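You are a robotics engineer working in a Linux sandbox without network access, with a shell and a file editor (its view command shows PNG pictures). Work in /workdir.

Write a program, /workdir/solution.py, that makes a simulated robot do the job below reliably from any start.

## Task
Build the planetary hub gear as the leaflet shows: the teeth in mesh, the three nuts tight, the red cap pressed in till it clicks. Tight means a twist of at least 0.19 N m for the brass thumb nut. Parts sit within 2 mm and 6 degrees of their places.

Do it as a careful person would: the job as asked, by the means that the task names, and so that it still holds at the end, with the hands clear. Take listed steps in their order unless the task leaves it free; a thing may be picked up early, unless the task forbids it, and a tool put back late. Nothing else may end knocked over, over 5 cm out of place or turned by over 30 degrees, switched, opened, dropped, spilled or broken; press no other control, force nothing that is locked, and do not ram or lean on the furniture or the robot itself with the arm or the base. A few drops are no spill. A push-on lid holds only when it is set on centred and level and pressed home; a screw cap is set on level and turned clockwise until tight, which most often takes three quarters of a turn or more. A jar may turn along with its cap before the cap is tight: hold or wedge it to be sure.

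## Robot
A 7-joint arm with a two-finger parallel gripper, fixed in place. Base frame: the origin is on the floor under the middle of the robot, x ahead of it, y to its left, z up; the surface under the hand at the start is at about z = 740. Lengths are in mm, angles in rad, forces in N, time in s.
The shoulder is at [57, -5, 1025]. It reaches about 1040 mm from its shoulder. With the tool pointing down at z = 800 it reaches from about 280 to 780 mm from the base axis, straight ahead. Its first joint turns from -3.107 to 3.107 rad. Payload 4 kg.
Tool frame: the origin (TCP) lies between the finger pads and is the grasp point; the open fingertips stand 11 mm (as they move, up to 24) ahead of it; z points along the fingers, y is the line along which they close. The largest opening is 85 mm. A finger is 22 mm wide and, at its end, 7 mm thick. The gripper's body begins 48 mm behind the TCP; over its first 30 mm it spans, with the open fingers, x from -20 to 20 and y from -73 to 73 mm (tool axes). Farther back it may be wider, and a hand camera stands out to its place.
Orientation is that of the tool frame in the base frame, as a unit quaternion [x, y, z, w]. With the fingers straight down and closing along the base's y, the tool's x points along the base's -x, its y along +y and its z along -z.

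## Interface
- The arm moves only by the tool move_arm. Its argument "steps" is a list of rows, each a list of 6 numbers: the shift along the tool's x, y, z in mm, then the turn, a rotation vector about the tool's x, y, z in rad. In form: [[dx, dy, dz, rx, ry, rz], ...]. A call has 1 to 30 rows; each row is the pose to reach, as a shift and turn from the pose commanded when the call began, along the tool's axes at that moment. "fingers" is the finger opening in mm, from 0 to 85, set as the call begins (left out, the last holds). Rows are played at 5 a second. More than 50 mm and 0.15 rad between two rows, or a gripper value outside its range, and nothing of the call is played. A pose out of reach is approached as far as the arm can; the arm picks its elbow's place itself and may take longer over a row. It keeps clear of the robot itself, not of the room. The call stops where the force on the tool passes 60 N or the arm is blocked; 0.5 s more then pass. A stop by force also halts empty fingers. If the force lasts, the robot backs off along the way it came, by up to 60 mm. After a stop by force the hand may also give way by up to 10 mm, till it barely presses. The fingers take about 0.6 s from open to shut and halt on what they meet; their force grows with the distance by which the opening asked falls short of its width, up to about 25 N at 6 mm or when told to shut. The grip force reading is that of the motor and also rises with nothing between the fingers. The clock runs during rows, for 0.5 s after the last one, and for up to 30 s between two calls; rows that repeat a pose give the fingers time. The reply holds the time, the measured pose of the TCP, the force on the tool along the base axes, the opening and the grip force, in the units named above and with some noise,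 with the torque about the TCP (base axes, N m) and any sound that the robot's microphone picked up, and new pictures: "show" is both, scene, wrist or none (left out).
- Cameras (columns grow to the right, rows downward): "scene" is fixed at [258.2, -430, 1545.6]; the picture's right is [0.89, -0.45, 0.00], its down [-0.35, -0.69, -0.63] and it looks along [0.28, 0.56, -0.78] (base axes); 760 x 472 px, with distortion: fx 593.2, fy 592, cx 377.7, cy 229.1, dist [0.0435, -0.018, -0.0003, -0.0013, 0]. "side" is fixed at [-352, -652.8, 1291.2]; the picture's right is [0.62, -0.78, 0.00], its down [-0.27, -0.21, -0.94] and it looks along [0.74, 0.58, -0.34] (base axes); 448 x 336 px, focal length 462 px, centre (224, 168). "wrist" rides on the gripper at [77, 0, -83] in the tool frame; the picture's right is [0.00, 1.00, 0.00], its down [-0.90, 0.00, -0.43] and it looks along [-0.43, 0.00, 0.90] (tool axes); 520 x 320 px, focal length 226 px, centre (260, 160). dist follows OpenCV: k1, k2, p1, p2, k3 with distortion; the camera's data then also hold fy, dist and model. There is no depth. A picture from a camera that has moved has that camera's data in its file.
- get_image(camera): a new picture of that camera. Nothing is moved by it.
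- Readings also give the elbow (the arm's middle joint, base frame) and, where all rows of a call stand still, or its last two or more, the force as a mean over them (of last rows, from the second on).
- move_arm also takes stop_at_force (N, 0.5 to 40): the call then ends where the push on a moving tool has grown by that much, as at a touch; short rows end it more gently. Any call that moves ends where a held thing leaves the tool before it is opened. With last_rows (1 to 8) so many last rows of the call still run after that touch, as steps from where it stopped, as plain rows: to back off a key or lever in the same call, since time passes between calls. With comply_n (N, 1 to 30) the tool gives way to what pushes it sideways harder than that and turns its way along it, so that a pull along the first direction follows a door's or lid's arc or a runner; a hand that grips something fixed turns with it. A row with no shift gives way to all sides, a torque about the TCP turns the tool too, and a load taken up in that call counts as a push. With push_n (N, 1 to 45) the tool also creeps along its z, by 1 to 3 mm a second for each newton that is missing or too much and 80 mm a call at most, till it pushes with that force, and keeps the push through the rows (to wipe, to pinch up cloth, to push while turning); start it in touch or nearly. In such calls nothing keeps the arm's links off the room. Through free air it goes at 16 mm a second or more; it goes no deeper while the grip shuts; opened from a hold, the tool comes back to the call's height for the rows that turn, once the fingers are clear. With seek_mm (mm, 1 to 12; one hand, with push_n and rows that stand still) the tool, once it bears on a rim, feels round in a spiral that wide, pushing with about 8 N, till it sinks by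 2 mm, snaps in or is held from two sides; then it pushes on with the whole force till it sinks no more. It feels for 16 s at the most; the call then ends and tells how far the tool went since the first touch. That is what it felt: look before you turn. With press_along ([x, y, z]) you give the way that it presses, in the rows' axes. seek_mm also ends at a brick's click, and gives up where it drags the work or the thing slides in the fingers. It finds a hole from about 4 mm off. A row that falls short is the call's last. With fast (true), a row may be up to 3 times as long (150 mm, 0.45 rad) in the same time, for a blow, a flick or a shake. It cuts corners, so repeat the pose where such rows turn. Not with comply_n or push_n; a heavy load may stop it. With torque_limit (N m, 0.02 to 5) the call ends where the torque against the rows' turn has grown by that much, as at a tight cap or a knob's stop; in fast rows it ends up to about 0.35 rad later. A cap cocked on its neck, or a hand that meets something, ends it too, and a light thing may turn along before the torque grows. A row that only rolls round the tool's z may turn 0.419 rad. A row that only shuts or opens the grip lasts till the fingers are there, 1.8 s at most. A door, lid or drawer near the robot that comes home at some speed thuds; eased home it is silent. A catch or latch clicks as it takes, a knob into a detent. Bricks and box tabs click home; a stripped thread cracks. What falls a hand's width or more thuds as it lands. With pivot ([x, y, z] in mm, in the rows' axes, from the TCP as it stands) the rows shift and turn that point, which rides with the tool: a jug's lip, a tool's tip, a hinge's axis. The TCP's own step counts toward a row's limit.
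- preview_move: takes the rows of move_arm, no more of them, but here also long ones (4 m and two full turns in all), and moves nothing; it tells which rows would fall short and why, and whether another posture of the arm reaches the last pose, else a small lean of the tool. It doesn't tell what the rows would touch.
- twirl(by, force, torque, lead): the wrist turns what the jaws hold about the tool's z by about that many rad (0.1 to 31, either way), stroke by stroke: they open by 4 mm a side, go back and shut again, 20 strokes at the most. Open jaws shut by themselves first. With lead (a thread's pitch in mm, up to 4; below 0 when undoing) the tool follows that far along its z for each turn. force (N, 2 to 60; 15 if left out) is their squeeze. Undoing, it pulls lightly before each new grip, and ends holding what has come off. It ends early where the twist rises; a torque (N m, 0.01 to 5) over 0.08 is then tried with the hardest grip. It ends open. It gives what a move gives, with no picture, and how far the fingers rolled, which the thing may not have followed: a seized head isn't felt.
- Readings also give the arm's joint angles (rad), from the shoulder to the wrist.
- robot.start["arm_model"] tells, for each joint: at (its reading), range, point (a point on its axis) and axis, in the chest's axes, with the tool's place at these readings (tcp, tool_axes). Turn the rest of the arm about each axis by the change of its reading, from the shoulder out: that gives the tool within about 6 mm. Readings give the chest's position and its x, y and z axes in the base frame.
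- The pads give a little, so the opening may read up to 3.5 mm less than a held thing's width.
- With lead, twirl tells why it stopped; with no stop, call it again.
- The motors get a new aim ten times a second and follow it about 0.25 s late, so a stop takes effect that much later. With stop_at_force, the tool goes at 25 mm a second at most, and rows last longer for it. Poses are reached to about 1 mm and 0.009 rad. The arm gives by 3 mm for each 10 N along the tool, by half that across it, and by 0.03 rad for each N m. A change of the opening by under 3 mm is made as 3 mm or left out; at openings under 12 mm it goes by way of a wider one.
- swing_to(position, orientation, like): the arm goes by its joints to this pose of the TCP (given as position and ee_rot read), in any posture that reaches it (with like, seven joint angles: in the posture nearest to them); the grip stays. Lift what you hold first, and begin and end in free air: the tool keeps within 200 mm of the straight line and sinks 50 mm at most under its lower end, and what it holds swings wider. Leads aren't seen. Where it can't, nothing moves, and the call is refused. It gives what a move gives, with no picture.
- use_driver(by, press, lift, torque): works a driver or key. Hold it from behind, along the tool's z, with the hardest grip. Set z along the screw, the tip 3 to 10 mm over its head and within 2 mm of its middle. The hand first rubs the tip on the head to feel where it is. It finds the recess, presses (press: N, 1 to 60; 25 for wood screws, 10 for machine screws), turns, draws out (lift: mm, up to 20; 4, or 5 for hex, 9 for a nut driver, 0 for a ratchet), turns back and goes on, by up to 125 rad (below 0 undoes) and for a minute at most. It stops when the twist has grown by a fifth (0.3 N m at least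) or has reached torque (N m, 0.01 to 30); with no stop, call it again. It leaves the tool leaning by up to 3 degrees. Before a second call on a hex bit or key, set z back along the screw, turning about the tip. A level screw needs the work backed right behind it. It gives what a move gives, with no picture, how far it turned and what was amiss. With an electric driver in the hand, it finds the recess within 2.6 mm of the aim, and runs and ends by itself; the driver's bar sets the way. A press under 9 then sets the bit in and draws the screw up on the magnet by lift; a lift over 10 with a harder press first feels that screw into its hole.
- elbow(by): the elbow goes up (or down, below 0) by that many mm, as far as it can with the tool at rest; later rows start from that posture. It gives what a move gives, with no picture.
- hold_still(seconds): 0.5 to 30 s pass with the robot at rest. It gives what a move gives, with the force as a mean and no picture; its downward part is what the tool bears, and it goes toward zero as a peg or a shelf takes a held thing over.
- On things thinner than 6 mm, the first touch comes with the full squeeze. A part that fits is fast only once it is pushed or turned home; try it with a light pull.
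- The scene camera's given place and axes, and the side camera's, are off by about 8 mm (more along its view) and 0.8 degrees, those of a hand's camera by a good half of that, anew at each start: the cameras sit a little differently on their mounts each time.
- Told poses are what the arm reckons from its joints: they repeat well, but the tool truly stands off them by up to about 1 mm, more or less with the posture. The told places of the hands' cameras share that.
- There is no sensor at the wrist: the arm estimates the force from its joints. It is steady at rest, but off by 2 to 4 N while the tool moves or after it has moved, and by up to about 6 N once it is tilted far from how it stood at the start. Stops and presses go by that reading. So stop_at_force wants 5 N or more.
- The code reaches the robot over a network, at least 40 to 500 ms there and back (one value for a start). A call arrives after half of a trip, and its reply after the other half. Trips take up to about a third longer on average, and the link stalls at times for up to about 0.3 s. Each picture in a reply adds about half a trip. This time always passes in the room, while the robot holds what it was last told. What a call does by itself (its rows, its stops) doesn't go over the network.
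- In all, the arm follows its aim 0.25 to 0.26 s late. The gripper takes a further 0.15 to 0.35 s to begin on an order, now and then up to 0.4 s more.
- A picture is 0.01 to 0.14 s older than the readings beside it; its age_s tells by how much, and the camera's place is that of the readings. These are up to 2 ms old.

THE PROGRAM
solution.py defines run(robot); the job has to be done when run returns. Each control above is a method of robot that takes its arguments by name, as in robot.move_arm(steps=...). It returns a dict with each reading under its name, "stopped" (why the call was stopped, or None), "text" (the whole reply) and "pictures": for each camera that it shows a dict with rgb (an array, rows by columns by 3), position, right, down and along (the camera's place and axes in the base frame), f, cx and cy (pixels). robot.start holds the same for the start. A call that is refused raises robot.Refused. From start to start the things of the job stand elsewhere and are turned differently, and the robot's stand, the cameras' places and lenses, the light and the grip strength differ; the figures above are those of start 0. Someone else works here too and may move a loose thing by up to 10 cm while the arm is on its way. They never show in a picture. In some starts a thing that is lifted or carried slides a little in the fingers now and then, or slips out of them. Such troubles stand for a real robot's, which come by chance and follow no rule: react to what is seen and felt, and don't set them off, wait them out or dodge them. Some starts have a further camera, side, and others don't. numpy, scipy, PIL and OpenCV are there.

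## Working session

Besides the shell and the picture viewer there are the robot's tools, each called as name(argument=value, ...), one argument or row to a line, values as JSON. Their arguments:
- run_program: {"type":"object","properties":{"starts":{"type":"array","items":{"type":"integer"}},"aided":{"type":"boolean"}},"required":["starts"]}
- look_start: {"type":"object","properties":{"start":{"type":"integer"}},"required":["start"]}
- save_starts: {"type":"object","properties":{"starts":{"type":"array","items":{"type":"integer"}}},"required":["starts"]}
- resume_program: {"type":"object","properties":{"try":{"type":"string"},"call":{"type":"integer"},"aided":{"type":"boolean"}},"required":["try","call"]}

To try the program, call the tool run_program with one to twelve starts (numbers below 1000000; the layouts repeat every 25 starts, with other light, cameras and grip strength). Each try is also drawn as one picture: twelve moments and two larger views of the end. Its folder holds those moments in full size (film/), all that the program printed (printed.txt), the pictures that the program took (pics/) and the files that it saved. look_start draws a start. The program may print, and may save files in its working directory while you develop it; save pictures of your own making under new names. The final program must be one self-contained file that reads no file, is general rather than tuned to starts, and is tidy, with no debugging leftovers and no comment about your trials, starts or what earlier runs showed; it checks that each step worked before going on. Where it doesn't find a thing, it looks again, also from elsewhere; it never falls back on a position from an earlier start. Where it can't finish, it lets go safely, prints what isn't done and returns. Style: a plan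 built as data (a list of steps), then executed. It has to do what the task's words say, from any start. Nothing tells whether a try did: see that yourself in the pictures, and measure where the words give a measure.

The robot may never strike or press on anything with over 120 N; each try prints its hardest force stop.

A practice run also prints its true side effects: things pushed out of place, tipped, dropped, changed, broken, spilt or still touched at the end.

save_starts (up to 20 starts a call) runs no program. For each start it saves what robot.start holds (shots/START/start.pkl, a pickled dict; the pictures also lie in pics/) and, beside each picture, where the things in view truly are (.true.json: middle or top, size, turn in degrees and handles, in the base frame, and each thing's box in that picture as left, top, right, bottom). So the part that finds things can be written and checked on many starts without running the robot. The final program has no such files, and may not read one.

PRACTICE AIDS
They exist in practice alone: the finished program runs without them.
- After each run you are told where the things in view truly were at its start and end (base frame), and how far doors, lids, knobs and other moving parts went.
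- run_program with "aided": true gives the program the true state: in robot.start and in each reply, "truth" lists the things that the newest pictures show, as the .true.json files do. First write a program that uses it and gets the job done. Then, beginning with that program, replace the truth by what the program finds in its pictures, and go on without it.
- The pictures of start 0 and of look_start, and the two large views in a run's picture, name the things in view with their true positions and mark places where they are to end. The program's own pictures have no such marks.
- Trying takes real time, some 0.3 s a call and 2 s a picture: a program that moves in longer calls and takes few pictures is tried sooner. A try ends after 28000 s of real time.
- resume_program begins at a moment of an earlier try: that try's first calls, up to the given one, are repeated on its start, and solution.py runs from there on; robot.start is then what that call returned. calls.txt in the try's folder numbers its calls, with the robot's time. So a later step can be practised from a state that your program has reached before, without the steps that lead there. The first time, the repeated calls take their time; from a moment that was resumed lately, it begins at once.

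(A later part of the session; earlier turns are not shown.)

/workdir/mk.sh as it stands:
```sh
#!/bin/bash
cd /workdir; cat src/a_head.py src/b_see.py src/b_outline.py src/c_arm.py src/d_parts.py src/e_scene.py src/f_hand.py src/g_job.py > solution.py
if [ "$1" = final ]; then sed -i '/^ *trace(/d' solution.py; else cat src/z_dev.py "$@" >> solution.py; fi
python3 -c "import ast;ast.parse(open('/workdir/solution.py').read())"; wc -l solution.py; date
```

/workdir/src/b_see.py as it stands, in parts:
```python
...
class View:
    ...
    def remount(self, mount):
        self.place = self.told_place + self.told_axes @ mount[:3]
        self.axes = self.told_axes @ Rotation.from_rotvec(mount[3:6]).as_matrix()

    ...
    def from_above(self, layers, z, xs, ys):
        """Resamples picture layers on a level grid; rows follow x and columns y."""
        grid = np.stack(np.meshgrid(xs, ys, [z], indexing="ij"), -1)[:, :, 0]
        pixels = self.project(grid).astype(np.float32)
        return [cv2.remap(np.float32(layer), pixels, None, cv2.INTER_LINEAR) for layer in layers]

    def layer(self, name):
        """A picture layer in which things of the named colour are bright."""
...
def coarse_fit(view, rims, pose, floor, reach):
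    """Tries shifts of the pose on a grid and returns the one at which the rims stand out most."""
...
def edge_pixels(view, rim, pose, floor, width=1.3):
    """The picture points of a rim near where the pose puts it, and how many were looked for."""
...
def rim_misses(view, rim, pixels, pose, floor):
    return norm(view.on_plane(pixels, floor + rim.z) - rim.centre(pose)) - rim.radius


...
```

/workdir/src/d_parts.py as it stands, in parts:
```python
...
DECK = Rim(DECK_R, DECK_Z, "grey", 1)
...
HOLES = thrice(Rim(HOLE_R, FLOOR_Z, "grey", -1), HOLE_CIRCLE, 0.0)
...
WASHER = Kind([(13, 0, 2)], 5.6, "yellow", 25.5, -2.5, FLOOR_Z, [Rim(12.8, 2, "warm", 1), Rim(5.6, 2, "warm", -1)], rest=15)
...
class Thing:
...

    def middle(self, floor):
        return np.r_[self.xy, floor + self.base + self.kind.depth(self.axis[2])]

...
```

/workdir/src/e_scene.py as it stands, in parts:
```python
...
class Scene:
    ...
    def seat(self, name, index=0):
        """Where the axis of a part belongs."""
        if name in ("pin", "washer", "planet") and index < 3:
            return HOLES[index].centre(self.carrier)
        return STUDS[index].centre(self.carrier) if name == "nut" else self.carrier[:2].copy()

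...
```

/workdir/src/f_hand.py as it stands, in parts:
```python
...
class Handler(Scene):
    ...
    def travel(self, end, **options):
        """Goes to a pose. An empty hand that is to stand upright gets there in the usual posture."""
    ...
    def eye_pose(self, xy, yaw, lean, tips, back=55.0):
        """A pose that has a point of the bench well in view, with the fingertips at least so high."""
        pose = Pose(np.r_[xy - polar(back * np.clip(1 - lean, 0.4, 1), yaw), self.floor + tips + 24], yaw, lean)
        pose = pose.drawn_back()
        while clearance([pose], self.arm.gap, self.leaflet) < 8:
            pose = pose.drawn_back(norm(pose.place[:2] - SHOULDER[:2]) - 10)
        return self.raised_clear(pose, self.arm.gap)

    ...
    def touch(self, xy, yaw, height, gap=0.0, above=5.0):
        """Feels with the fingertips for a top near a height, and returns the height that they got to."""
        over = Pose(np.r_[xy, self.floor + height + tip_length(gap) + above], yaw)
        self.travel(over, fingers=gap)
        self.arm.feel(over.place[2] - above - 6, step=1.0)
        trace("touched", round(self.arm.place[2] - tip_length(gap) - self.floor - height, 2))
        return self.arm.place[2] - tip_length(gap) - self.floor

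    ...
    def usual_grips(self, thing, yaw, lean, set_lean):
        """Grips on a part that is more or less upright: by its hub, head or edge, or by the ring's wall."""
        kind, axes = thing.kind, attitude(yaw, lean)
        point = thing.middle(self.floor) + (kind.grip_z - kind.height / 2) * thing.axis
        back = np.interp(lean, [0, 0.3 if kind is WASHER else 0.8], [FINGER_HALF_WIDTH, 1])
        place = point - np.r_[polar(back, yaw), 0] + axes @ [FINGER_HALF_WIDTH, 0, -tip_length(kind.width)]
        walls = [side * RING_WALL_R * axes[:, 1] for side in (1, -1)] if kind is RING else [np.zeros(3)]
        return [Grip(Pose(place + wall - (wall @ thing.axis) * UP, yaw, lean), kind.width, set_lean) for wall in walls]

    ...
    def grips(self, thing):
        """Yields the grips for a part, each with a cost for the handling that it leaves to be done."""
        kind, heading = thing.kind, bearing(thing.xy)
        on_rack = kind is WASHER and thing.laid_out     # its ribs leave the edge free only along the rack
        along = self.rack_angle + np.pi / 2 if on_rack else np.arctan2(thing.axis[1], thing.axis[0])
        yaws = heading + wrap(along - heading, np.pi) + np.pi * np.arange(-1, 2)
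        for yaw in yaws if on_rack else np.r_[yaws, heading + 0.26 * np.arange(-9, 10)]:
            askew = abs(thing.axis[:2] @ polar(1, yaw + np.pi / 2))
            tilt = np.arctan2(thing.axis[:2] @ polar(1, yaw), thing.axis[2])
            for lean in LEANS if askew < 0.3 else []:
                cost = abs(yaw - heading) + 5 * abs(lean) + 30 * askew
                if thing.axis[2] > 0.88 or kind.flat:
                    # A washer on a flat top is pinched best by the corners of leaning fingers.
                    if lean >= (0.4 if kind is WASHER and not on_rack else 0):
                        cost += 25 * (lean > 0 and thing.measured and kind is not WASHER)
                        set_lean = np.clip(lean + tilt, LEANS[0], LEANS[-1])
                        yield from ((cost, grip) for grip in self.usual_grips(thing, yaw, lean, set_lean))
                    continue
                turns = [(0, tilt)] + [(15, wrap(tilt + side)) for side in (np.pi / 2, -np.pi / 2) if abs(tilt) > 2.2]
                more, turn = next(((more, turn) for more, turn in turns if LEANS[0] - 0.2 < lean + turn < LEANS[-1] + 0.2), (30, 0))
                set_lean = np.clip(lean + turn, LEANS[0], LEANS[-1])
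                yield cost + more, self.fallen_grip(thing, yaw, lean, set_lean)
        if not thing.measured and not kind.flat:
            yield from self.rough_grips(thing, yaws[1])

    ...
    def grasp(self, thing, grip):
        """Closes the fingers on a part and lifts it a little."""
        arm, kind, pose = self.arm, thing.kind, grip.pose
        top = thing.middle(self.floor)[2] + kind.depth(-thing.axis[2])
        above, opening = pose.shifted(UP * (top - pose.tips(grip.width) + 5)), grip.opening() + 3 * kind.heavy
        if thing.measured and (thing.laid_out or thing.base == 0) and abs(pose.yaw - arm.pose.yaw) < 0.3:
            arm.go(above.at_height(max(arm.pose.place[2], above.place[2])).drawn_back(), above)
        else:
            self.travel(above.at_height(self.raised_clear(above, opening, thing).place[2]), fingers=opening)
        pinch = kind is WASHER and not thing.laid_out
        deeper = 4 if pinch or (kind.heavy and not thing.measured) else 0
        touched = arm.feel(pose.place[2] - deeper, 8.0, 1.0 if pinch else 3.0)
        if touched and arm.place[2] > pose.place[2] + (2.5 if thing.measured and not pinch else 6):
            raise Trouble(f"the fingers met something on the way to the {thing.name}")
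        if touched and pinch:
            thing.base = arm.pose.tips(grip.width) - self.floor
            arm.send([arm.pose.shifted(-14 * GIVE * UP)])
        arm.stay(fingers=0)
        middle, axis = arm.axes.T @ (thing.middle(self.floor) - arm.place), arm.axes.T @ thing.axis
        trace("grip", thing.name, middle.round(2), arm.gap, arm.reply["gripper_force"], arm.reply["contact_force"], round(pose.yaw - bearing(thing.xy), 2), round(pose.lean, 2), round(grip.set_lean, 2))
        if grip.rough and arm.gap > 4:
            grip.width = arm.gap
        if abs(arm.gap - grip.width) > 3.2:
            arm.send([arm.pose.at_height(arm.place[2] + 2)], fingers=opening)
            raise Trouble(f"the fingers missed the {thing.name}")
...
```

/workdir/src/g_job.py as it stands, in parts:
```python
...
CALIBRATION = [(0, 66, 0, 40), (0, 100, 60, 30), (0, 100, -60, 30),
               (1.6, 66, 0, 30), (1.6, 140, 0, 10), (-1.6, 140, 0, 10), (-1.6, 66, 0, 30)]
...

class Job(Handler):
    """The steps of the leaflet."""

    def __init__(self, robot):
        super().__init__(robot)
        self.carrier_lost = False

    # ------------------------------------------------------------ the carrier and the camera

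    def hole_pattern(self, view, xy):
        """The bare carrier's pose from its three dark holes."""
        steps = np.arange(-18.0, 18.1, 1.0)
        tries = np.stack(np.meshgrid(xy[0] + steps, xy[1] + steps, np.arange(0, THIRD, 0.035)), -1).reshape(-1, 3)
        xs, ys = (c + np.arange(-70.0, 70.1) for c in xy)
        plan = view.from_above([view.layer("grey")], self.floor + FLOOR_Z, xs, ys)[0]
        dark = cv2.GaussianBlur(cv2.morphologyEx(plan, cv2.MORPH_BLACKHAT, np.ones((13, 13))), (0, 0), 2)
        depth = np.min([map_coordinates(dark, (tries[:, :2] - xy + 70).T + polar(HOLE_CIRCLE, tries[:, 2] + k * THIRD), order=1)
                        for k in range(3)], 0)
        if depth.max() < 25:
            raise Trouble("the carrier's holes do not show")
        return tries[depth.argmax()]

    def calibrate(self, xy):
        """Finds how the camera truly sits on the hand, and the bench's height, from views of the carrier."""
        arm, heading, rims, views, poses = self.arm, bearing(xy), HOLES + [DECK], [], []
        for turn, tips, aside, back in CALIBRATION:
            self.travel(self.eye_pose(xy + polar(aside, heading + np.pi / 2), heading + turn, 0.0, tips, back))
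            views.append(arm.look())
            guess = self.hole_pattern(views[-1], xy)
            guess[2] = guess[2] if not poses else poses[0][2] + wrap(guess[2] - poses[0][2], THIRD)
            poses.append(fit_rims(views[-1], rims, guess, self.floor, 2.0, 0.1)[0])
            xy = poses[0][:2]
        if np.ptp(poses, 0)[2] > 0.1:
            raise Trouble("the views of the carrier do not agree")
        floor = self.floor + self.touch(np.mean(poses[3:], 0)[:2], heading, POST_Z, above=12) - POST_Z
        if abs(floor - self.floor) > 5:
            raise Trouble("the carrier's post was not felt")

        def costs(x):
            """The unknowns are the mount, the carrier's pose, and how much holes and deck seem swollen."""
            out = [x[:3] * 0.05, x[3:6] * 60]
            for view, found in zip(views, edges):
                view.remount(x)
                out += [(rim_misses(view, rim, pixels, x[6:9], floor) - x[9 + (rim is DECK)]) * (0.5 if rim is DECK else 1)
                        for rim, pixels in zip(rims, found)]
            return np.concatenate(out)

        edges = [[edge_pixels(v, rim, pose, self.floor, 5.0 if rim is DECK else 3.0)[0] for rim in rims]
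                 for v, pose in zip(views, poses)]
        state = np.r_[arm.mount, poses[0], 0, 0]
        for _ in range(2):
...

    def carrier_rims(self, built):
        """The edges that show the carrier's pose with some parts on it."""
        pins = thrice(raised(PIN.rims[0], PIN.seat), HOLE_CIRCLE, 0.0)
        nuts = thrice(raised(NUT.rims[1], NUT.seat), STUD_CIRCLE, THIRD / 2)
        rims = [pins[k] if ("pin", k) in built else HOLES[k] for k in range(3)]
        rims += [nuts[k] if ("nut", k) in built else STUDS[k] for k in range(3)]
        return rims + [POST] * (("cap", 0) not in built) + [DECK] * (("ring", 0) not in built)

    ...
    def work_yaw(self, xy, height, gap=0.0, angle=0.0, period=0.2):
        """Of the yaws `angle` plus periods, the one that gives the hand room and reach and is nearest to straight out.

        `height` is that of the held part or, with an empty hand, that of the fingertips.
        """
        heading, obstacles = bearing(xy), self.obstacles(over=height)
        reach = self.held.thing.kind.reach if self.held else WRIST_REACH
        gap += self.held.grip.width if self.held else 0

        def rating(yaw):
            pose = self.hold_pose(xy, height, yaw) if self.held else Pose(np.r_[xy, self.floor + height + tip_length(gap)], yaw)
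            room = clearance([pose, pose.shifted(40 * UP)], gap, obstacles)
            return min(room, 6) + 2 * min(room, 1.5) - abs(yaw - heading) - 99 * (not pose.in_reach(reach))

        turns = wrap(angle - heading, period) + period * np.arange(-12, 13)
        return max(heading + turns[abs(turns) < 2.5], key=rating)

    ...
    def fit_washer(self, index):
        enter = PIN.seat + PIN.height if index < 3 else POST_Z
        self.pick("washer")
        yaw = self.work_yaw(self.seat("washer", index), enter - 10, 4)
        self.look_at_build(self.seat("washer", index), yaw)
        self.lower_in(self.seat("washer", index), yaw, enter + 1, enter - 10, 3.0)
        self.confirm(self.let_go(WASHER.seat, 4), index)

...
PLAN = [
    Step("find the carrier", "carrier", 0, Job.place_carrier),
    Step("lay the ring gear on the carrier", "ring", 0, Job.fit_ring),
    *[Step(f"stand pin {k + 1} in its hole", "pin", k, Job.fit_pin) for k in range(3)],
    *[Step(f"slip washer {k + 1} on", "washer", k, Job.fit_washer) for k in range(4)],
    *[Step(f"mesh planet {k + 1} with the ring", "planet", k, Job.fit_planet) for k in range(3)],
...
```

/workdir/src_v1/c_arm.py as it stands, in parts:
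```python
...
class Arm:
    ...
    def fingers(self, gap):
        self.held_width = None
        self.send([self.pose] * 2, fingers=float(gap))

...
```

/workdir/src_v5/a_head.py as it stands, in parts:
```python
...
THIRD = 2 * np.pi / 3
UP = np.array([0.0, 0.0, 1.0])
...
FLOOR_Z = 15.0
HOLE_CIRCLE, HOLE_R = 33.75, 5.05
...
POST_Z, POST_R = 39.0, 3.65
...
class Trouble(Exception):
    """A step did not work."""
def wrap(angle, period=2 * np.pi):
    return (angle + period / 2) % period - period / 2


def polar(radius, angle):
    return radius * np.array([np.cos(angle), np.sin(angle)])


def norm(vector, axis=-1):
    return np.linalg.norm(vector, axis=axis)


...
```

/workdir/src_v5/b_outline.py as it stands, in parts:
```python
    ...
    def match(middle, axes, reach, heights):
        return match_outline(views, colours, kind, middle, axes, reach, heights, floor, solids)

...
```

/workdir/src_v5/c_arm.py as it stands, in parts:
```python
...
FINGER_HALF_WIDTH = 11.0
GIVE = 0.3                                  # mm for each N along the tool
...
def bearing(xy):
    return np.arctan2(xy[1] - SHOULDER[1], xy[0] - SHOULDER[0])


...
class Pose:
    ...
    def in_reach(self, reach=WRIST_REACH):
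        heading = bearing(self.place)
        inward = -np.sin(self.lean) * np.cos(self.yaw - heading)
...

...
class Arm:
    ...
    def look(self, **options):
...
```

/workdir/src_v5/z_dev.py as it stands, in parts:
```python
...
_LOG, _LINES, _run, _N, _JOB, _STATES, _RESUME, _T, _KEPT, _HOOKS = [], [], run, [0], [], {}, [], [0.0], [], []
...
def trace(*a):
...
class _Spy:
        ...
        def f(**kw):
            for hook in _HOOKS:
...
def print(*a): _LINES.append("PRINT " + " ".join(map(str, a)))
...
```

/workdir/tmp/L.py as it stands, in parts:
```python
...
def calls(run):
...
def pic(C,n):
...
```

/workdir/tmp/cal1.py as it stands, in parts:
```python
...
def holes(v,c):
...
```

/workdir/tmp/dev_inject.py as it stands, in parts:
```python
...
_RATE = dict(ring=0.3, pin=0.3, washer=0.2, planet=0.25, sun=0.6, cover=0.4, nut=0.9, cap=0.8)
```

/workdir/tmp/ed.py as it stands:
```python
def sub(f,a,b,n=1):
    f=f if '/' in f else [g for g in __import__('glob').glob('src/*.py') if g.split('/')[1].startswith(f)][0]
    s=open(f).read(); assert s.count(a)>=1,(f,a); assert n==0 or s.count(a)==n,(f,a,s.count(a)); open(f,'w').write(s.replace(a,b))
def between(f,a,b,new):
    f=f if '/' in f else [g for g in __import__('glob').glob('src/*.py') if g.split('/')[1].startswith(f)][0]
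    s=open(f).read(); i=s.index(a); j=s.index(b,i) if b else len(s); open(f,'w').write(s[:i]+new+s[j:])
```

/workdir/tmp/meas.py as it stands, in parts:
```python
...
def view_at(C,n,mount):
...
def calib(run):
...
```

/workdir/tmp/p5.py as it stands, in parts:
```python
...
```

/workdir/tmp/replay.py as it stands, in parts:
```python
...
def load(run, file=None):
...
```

```bash
cd /workdir; cat > tmp/e3.py <<'E'
from ed import *
between('g_','    def calibrate(','    def carrier_rims(','''    def calibrate(self, xy):
        """Finds how the camera truly sits on the hand, and the bench's height, from views of the carrier."""
        heading, views, poses = bearing(xy), [], []
        for turn, tips, aside, back in CALIBRATION:
            self.travel(self.eye_pose(xy + polar(aside, heading + np.pi / 2), heading + turn, 0.0, tips, back))
            views.append(self.arm.look())
            poses.append(self.hole_pattern(views[-1], xy))
            poses[-1][2] = poses[0][2] + wrap(poses[-1][2] - poses[0][2], THIRD)
            xy = poses[0][:2]
        if np.ptp(poses, 0)[2] > 0.25:
            raise Trouble("the views of the carrier do not agree")
        floor = self.floor + self.touch(np.mean(poses[3:], 0)[:2], heading, POST_Z, above=12) - POST_Z
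        if abs(floor - self.floor) > 5:
            raise Trouble("the carrier's post was not felt")
        mount, carrier, misfit = fit_mount(views, poses, self.arm.mount, floor)
        trace("calib", mount.round(3), carrier.round(3), round(floor, 2), round(misfit, 3), np.ptp(poses, 0).round(2))
        if misfit > 0.25 or norm(mount[:3]) > 30:
            raise Trouble("the views of the carrier do not agree")
        self.arm.mount, self.carrier, self.floor = mount, carrier, floor

''')
between('g_','    def hole_pattern(','    def calibrate(','')
sub('g_','self.hole_pattern(views[-1], xy)','hole_pattern(views[-1], xy, self.floor)')
sub('g_','''class Job(Handler):''','''def hole_pattern(view, xy, floor):
    """The bare carrier's rough pose from its three dark holes."""
    steps = np.arange(-24.0, 24.1, 1.0)
    tries = np.stack(np.meshgrid(xy[0] + steps, xy[1] + steps, np.arange(0, THIRD, 0.035)), -1).reshape(-1, 3)
    xs, ys = (c + np.arange(-70.0, 70.1) for c in xy)
    plan = view.from_above([view.layer("grey")], floor + FLOOR_Z, xs, ys)[0]
    dark = cv2.GaussianBlur(cv2.morphologyEx(plan, cv2.MORPH_BLACKHAT, np.ones((13, 13))), (0, 0), 2)
    depth = np.min([map_coordinates(dark, (tries[:, :2] - xy + 70).T + polar(HOLE_CIRCLE, tries[:, 2] + k * THIRD), order=1)
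                    for k in range(3)], 0)
    if depth.max() < 25:
        raise Trouble("the carrier's holes do not show")
    return tries[depth.argmax()]


def fit_mount(views, poses, mount, floor):
    """The camera's mount and the carrier's pose that best explain some views, and the misfit that is left."""
    rims = HOLES + [DECK]

    def costs(x):
        """The unknowns are the mount, the carrier's pose, and how much holes and deck seem swollen."""
        out = [x[:3] * 0.05, x[3:6] * 60, x[9:] * 0.1]
        for view, found in zip(views, edges):
            view.remount(x)
            out += [(rim_misses(view, rim, pixels, x[6:9], floor) - x[9 + (rim is DECK)]) * (0.5 if rim is DECK else 1)
                    for rim, pixels in zip(rims, found)]
        return np.concatenate(out)

    edges = [[edge_pixels(view, hole, coarse_fit(view, [hole], pose, floor, 5.0), floor, 1.6)[0] for hole in HOLES]
             for view, pose in zip(views, poses)]
    state = np.r_[mount, poses[0], 0, 0]
    for width in (2.0, 1.3, 1.3):
        state = least_squares(costs, state, loss="soft_l1", f_scale=0.15, x_scale=[1, 1, 1, .01, .01, .01, 1, 1, .02, 1, 1]).x
        misfit = np.median(abs(costs(state)))
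        edges = [[edge_pixels(view, rim, state[6:9], floor, width)[0] for rim in rims] for view in views]
    return state[:6], state[6:9], misfit


class Job(Handler):''')
E
PYTHONPATH=$PYTHONPATH:tmp python3 tmp/e3.py; ./mk.sh; cat > tmp/q3.py <<'E'
from meas import *
from multiprocessing import Pool
cv2.setNumThreads(1)
def one(run):
    c=calib(run); C=calls(run)
    n=int(re.match(r'\[(\d+)',[l for l in open(f'runs/{run}/trace.txt') if ' calib ' in l][-1])[1])
    ids=[k for k in range(1,n+1) if 'wrist' in (C[k][2].get('pictures') or {})][-7:]
    t=[x for x in C[ids[0]][2]['truth'] if x['name'].endswith('planet carrier')][0]
    rng=np.random.default_rng(n); out=[]
    for extra in (None,[0,0,-14,0,0,0],[0,0,14,0,0,0],[7,-7,-10,.015,.015,.015],[-7,-7,10,-.015,.015,-.015]):
        m0=np.zeros(6) if extra is None else c[0]+extra
        views=[view_at(C,k,m0) for k in ids]; xy=np.array(t['centre'][:2],float)+rng.uniform(-6,6,2); poses=[]
        try:
            for v in views:
                poses.append(hole_pattern(v,xy,740.0)); poses[-1][2]=poses[0][2]+wrap(poses[-1][2]-poses[0][2],THIRD); xy=poses[0][:2]
            m,car,mis=fit_mount(views,poses,m0,c[1])
            out.append(f"{np.ptp(poses,0)[2]:.2f}/{norm(m[:3]-c[0][:3]):.1f}/{mis:.2f}")
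        except Trouble as e: out.append('holes')
    return run+' '+' '.join(out)
if __name__=='__main__':
    runs=[f.split('/')[1] for f in sorted(glob.glob('runs/02[01]*/trace.txt'))]
    with Pool(2) as p:
        for l in p.imap(one,runs): print(l,flush=True)
E
PYTHONPATH=$PYTHONPATH:tmp python3 tmp/q3.py
```

```text
1955 solution.py
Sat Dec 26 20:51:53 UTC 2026
020_start25 0.07/0.0/0.08 0.03/0.0/0.08 0.03/0.0/0.08 0.03/0.0/0.08 0.03/0.0/0.08
020_start26 0.10/0.0/0.09 0.07/0.0/0.09 0.03/0.0/0.09 0.07/0.0/0.09 0.03/0.0/0.09
020_start27 0.07/0.0/0.07 0.00/0.0/0.08 0.00/0.0/0.08 0.07/0.0/0.08 0.03/0.0/0.08
020_start29 0.07/0.0/0.08 0.07/0.0/0.08 0.03/0.0/0.08 0.07/0.0/0.08 0.03/0.0/0.08
020_start30 0.07/0.0/0.07 0.03/0.0/0.07 0.07/0.0/0.07 0.07/0.0/0.07 0.03/0.0/0.07
020_start33 0.06/0.0/0.08 0.04/0.0/0.08 0.04/0.0/0.08 0.06/0.0/0.08 0.03/0.0/0.08
020_start34 0.00/0.0/0.10 0.00/0.0/0.10 0.03/0.0/0.10 0.03/0.0/0.10 0.03/0.0/0.10
020_start37 0.07/0.0/0.11 0.03/0.0/0.11 0.03/0.0/0.11 0.07/0.0/0.11 0.00/0.0/0.11
020_start39 0.07/0.0/0.07 0.07/0.0/0.07 0.03/0.0/0.07 0.07/0.0/0.07 0.03/0.0/0.07
020_start40 0.03/0.0/0.08 0.03/0.0/0.08 0.00/0.0/0.08 0.03/0.0/0.08 0.03/0.0/0.08
020_start43 0.07/0.0/0.08 0.03/0.0/0.08 0.03/0.0/0.08 0.07/0.0/0.08 0.03/0.0/0.08
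020_start44 0.07/0.0/0.09 0.03/0.0/0.09 0.03/0.0/0.09 0.03/0.0/0.09 0.03/0.0/0.09
021_start50 0.03/0.0/0.08 0.07/0.0/0.08 0.03/0.0/0.08 0.03/0.0/0.08 0.03/0.0/0.08
021_start51 0.07/0.0/0.07 0.00/0.0/0.07 0.03/0.0/0.07 0.07/0.0/0.07 0.03/0.0/0.07
021_start52 0.10/0.0/0.09 0.07/0.0/0.09 0.00/0.0/0.09 0.07/0.0/0.09 0.03/0.0/0.09
021_start53 0.07/0.0/0.08 0.03/0.0/0.08 0.03/0.0/0.08 0.04/0.0/0.08 0.03/0.0/0.08
021_start54 0.07/0.0/0.09 0.00/0.0/0.09 0.03/0.0/0.09 0.03/0.0/0.09 0.03/0.0/0.09
021_start55 0.03/0.0/0.08 0.07/0.0/0.08 0.03/0.0/0.08 0.03/0.0/0.08 0.07/0.0/0.08
021_start56 0.03/0.0/0.08 0.03/0.0/0.08 0.03/0.0/0.08 0.03/0.0/0.08 0.03/0.0/0.08
021_start57 0.03/0.0/0.07 0.00/0.0/0.07 0.00/0.0/0.07 0.03/0.0/0.07 0.03/0.0/0.07
021_start58 0.04/0.0/0.08 0.04/0.0/0.07 0.04/0.0/0.08 0.06/0.0/0.08 0.03/0.0/0.07
021_start59 0.03/0.0/0.08 0.03/0.0/0.08 0.03/0.0/0.08 0.03/0.0/0.08 0.00/0.0/0.08
021_start60 0.03/0.0/0.09 0.03/0.0/0.09 0.03/0.0/0.09 0.03/0.0/0.09 0.00/0.0/0.09
021_start68 0.04/0.0/0.08 0.03/0.0/0.08 0.03/0.0/0.08 0.07/0.0/0.08 0.03/0.0/0.08
```

```bash
cd /workdir; PYTHONPATH=$PYTHONPATH:tmp python3 tmp/p5.py | head -7; cat tmp/g1.py; PYTHONPATH=$PYTHONPATH:tmp python3 - <<'E'
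from L import *
rows=[d for d in pickle.load(open('tmp/pinch.pkl','rb')) if d['lean']<0.2]
for d in sorted(rows,key=lambda d:(d['lean'],d['rel']%30)): print(d['lean'],d['press'],d['close'],d['back'],round(d['rel']%30),d['g1'],d['g2'],d['ok'],end=' | ')
E
```

```text
lean [0,0.1) 4/21/39  [0.1,0.2) 7/17/25  [0.2,0.35) 43/57/86  [0.35,0.5) 52/65/84  [0.5,0.65) 16/22/31  [0.65,1) 10/14/15
0.15 [-9,-3) 2/8/13  [-3,-2) 5/8/10  [-2,-1) 0/0/1  [-1,0) 0/1/1  [0,1) 0/0/0  [1,2) 0/0/0  [2,6) 0/0/0
0.3 [-9,-3) 4/10/14  [-3,-2) 9/10/15  [-2,-1) 13/17/22  [-1,0) 10/12/23  [0,1) 5/6/8  [1,2) 1/2/3  [2,6) 1/0/1
0.45 [-9,-3) 0/1/4  [-3,-2) 6/13/16  [-2,-1) 18/22/27  [-1,0) 15/15/20  [0,1) 10/11/12  [1,2) 3/3/5  [2,6) 0/0/0
0.6 [-9,-3) 0/0/1  [-3,-2) 1/2/4  [-2,-1) 6/7/10  [-1,0) 5/9/11  [0,1) 4/4/5  [1,2) 0/0/0  [2,6) 0/0/0
0.75 [-9,-3) 0/0/0  [-3,-2) 0/0/0  [-2,-1) 0/0/0  [-1,0) 3/7/8  [0,1) 5/5/5  [1,2) 2/2/2  [2,6) 0/0/0
8 close 0 press [0,8) 7/7/13  [8,18) 8/8/12  [18,40) 10/11/12
from meas import *
import time
def job_at(run,call):
    C=calls(run); st=pickle.loads(pickle.load(open(f'runs/{run}/states.pkl','rb'))[call])
    class R: start=C[call][2]
    job=Job(R); job.arm.mount=st.pop('mount'); st.pop('left')
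    st["things"]=[Thing(**t) for t in st["things"]]; st["failed_grips"]=[Pose(**p) for p in st["failed_grips"]]
    job.__dict__.update(st); return job
def show(job,name,mid,axis):
    job.things=[t for t in job.things if t.axis is not None and not(t.name==name and not t.laid_out)]; job.failed_grips=[]
    t=Thing(name,np.array(mid[:2]),0,axis=None); t.settle(np.array(mid)+[0,0,job.floor],np.array(axis)/norm(axis),job.floor); job.things.append(t)
    for k in range(4):
        t0=time.time(); g=job.choose_grip(t); p=g.pose
        room=clearance([p,p.shifted(25*UP)],g.opening(),job.obstacles(t,t.base))
        print(name,'rough',g.rough,'w',round(g.width,1),'off',(p.place-t.middle(job.floor)).round(1),'tips',round(p.tips(g.width)-job.floor,1),'yaw',round(p.yaw,2),'lean',p.lean,'room',round(room,1),'cpu',round(time.time()-t0,2))
        job.failed_grips.append(p)
if __name__=='__main__':
    show(job_at('020_start44',69),'pin',[619.2,173.2,4],[-.13,.99,0])
    j=job_at('020_start30',188); show(j,'planet',[600,132,44],[.8,-.4,.44])
    j=job_at('020_start44',69); c=j.carrier
    show(j,'pin',[*(c[:2]+polar(20,c[2])),20],[*polar(1,c[2]+1.2),0])
    show(j,'pin',[*(c[:2]+polar(75,2.5)),5],[*polar(1,2.5+1.57),0])
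0.0 22 24.0 11.0 1 25.7 0.0 False | 0.0 22 0.0 11.0 1 0.0 30.8 False | 0.0 3 24.0 11.0 1 23.5 0.0 False | 0.0 22 0.0 11.0 2 0.0 30.8 False | 0.0 22 24.0 11.0 2 25.5 0.0 False | 0.0 22 24.0 11.0 3 25.6 0.0 False | 0.0 22 0.0 11.0 5 0.0 30.8 False | 0.0 12 24.0 11.0 6 23.7 0.0 False | 0.0 12 0.0 11.0 6 0.0 30.9 False | 0.0 12 24.0 11.0 6 23.5 0.0 False | 0.0 12 24.0 11.0 6 24.1 0.0 False | 0.0 22 0.0 11.0 6 25.2 0.0 False | 0.0 22 24.0 11.0 8 25.2 0.0 False | 0.0 22 24.0 11.0 8 19.2 30.7 False | 0.0 22 24.0 11.0 8 25.2 0.0 False | 0.0 3 24.0 11.0 9 24.1 0.0 False | 0.0 22 24.0 11.0 9 24.9 0.0 False | 0.0 22 0.0 11.0 10 0.0 30.8 False | 0.0 12 0.0 11.0 11 0.0 30.8 False | 0.0 12 24.0 11.0 11 24.4 0.0 False | 0.0 22 0.0 11.0 11 24.7 0.0 False | 0.0 3 0.0 11.0 13 0.0 30.8 False | 0.0 12 24.0 11.0 13 24.1 0.0 False | 0.0 22 24.0 11.0 14 24.8 0.0 False | 0.0 12 24.0 11.0 14 24.9 0.0 False | 0.0 3 0.0 11.0 14 24.7 0.0 False | 0.0 22 0.0 11.0 15 24.0 0.0 False | 0.0 12 24.0 11.0 15 24.9 0.0 False | 0.0 12 0.0 11.0 15 0.0 30.8 False | 0.0 12 0.0 11.0 15 0.0 30.7 False | 0.0 3 24.0 11.0 16 33.5 0.0 False | 0.0 3 24.0 11.0 16 24.8 0.0 False | 0.0 12 0.0 11.0 16 24.8 24.8 True | 0.0 22 24.0 11.0 17 25.2 24.9 True | 0.0 12 24.0 11.0 17 23.5 0.0 False | 0.0 12 0.0 11.0 18 1.5 30.7 False | 0.0 22 0.0 11.0 18 25.2 0.0 False | 0.0 22 24.0 11.0 18 24.4 0.0 False | 0.0 22 24.0 11.0 19 25.2 0.0 False | 0.0 3 0.0 11.0 19 25.2 24.7 True | 0.0 12 0.0 11.0 19 25.2 25.2 True | 0.0 12 24.0 11.0 20 22.1 0.0 False | 0.0 12 24.0 11.0 20 24.4 0.0 False | 0.0 22 0.0 11.0 21 0.0 30.8 False | 0.0 22 24.0 11.0 21 25.2 0.0 False | 0.0 12 0.0 11.0 21 0.0 30.9 False | 0.0 12 0.0 11.0 21 25.2 0.0 False | 0.0 3 24.0 11.0 22 25.2 0.0 False | 0.0 22 0.0 11.0 22 24.8 0.0 False | 0.0 3 0.0 11.0 22 0.0 30.8 False |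 0.0 22 24.0 11.0 22 24.4 0.0 False | 0.0 12 24.0 11.0 23 22.8 0.0 False | 0.0 3 0.0 11.0 23 0.0 30.7 False | 0.0 22 24.0 11.0 24 15.6 31.7 False | 0.0 12 24.0 11.0 24 24.4 0.0 False | 0.0 3 0.0 11.0 26 0.0 31.1 False | 0.0 22 0.0 11.0 27 4.5 30.7 False | 0.0 12 0.0 11.0 27 0.0 30.7 False | 0.0 22 0.0 11.0 27 0.0 30.8 False | 0.0 12 24.0 11.0 28 24.4 0.0 False | 0.0 3 0.0 11.0 28 0.0 30.9 False | 0.0 3 24.0 11.0 28 24.4 0.0 False | 0.0 12 24.0 11.0 29 15.6 30.8 False | 0.0 22 0.0 11.0 29 0.0 30.7 False | 0.0 22 24.0 11.0 29 22.8 0.0 False | 0.15 22 0.0 3.0 0 0.0 30.7 False | 0.15 22 24.0 3.0 0 24.8 0.0 False | 0.15 12 0.0 6.0 1 0.0 30.7 False | 0.15 12 0.0 6.0 1 0.0 30.7 False | 0.15 12 0.0 6.0 1 0.0 30.7 False | 0.15 3 0.0 6.0 1 0.0 30.8 False | 0.15 3 24.0 3.0 2 24.4 0.0 False | 0.15 3 0.0 6.0 2 0.0 30.7 False | 0.15 22 24.0 3.0 2 24.4 0.0 False | 0.15 12 24.0 3.0 2 24.1 0.0 False | 0.15 12 24.0 6.0 2 25.2 0.0 False | 0.15 12 24.0 3.0 2 23.7 0.0 False | 0.15 22 24.0 3.0 3 24.1 0.0 False | 0.15 22 0.0 6.0 3 0.0 30.8 False | 0.15 3 24.0 6.0 4 24.4 0.0 False | 0.15 3 24.0 6.0 4 24.4 0.0 False | 0.15 3 24.0 3.0 5 24.8 0.0 False | 0.15 3 24.0 3.0 6 23.9 0.0 False | 0.15 22 0.0 6.0 7 8.0 30.8 False | 0.15 22 0.0 6.0 8 0.0 30.8 False | 0.15 3 0.0 3.0 8 0.0 30.7 False | 0.15 12 24.0 6.0 10 24.1 0.0 False | 0.15 3 24.0 6.0 10 24.5 0.0 False | 0.15 12 0.0 6.0 10 0.0 30.8 False | 0.15 22 0.0 3.0 11 24.9 24.9 True | 0.15 3 0.0 3.0 11 24.5 24.5 True | 0.15 22 0.0 3.0 11 24.8 24.8 True | 0.15 3 24.0 6.0 12 24.4 0.0 False | 0.15 22 0.0 6.0 12 24.1 0.0 False | 0.15 12 24.0 3.0 12 24.7 24.7 True | 0.15 22 24.0 6.0 13 35.2 0.0 False | 0.15 3 24.0 6.0 13 24.4 0.0 False | 0.15 22 0.0 6.0 14 0.0 30.7 False | 0.15 12 0.0 3.0 14 24.9 24.9 True | 0.15 12 0.0 3.0 15 24.9 24.9 True | 0.15 22 24.0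 3.0 15 25.6 0.0 False | 0.15 3 24.0 3.0 18 24.9 0.0 False | 0.15 12 0.0 3.0 18 0.0 30.7 False | 0.15 22 24.0 6.0 18 24.4 0.0 False | 0.15 22 24.0 3.0 19 24.8 24.8 True | 0.15 3 0.0 3.0 19 0.0 30.7 False | 0.15 22 24.0 6.0 19 24.4 0.0 False | 0.15 22 24.0 3.0 22 24.8 0.0 False | 0.15 22 24.0 3.0 22 24.8 0.0 False | 0.15 3 24.0 3.0 23 24.0 0.0 False | 0.15 22 0.0 6.0 23 0.0 30.7 False | 0.15 22 24.0 3.0 24 24.9 0.0 False | 0.15 22 0.0 6.0 25 0.0 30.7 False | 0.15 3 24.0 6.0 26 24.8 0.0 False | 0.15 12 0.0 6.0 26 0.0 30.8 False | 0.15 3 0.0 3.0 27 0.0 30.7 False | 0.15 3 24.0 6.0 27 24.7 0.0 False | 
```

```bash
cd /workdir; cat > tmp/e4.py <<'E'
from ed import *
sub('d_','''    def middle(self, floor):''','''    def needs_pinch(self):
        """A washer off its rack leaves only the corners of leaning fingers a weak hold."""
        return self.kind is WASHER and not self.laid_out

    def middle(self, floor):''')
sub('f_','''        back = np.interp(lean, [0, 0.3 if kind is WASHER else 0.8], [FINGER_HALF_WIDTH, 1])''',
'''        back = 1 if thing.needs_pinch() else np.interp(lean, [0, 0.3 if kind is WASHER else 0.8], [FINGER_HALF_WIDTH, 1])''')
sub('f_','''                    # A washer on a flat top is pinched best by the corners of leaning fingers.
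                    if lean >= (0.4 if kind is WASHER and not on_rack else 0):
                        cost += 25 * (lean > 0 and thing.measured and kind is not WASHER)
''','''                    if lean >= 0.1 * thing.needs_pinch():
                        cost += 25 * (lean > 0 and thing.measured and kind is not WASHER) + 15 * (lean < 0.2 and thing.needs_pinch())
''')
sub('f_','''        kind, heading = thing.kind, bearing(thing.xy)
        on_rack''','''        kind, heading = thing.kind, bearing(self.carrier if thing.needs_pinch() else thing.xy)
        on_rack''')
sub('f_',"pinch = kind is WASHER and not thing.laid_out","pinch = thing.needs_pinch()")
sub('f_',"-14 * GIVE * UP","-24 * GIVE * UP")
sub('g_','''        gap += self.held.grip.width if self.held else 0
''','''        gap += self.held.grip.width if self.held else 0
        steady = 5.0 if self.held and self.held.thing.needs_pinch() else 0.0
''')
sub('g_','''            return min(room, 6) + 2 * min(room, 1.5) - abs(yaw - heading) - 99 * (not pose.in_reach(reach))''',
'''            cost = abs(yaw - heading) + steady * abs(yaw - self.arm.pose.yaw) + 99 * (not pose.in_reach(reach))
            return min(room, 6) + 2 * min(room, 1.5) - cost''')
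sub('g_','''yaw = self.work_yaw(self.seat("washer", index), enter - 10, 4)''','''yaw = self.work_yaw(self.seat("washer", index), enter - 10, 4, self.arm.pose.yaw)''')
E
PYTHONPATH=$PYTHONPATH:tmp python3 tmp/e4.py
cat > tmp/dev_short.py <<'E'

PLAN[:] = [s for s in PLAN if not s.text.startswith("tighten")]
class _Enough(Exception): pass
def _limit(spy, k, kw):
    if _T[0] > 1900 and not _STOPPING: _STOPPING.append(1); raise _Enough("time")
_STOPPING = []
_HOOKS.append(_limit)
E
cat > tmp/dev_seed.py <<'E'
_SEED, _MAXDROPS, _TOSS = 22, 5, 0.1; _RATE.update(ring=0.1, pin=0.12, washer=0.03, planet=0.25, sun=0.3, cover=0.35, nut=0.7, cap=0.6)
E
./mk.sh tmp/dev_inject.py tmp/dev_short.py tmp/dev_seed.py; python3 tmp/mock.py 0 13 | tail -3
```

```text
1997 solution.py
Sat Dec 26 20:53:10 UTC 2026
[791] TROUBLE the nut does not take on its thread
[824] TROUBLE the nut does not take on its thread
[857] TROUBLE the nut does not take on its thread
```

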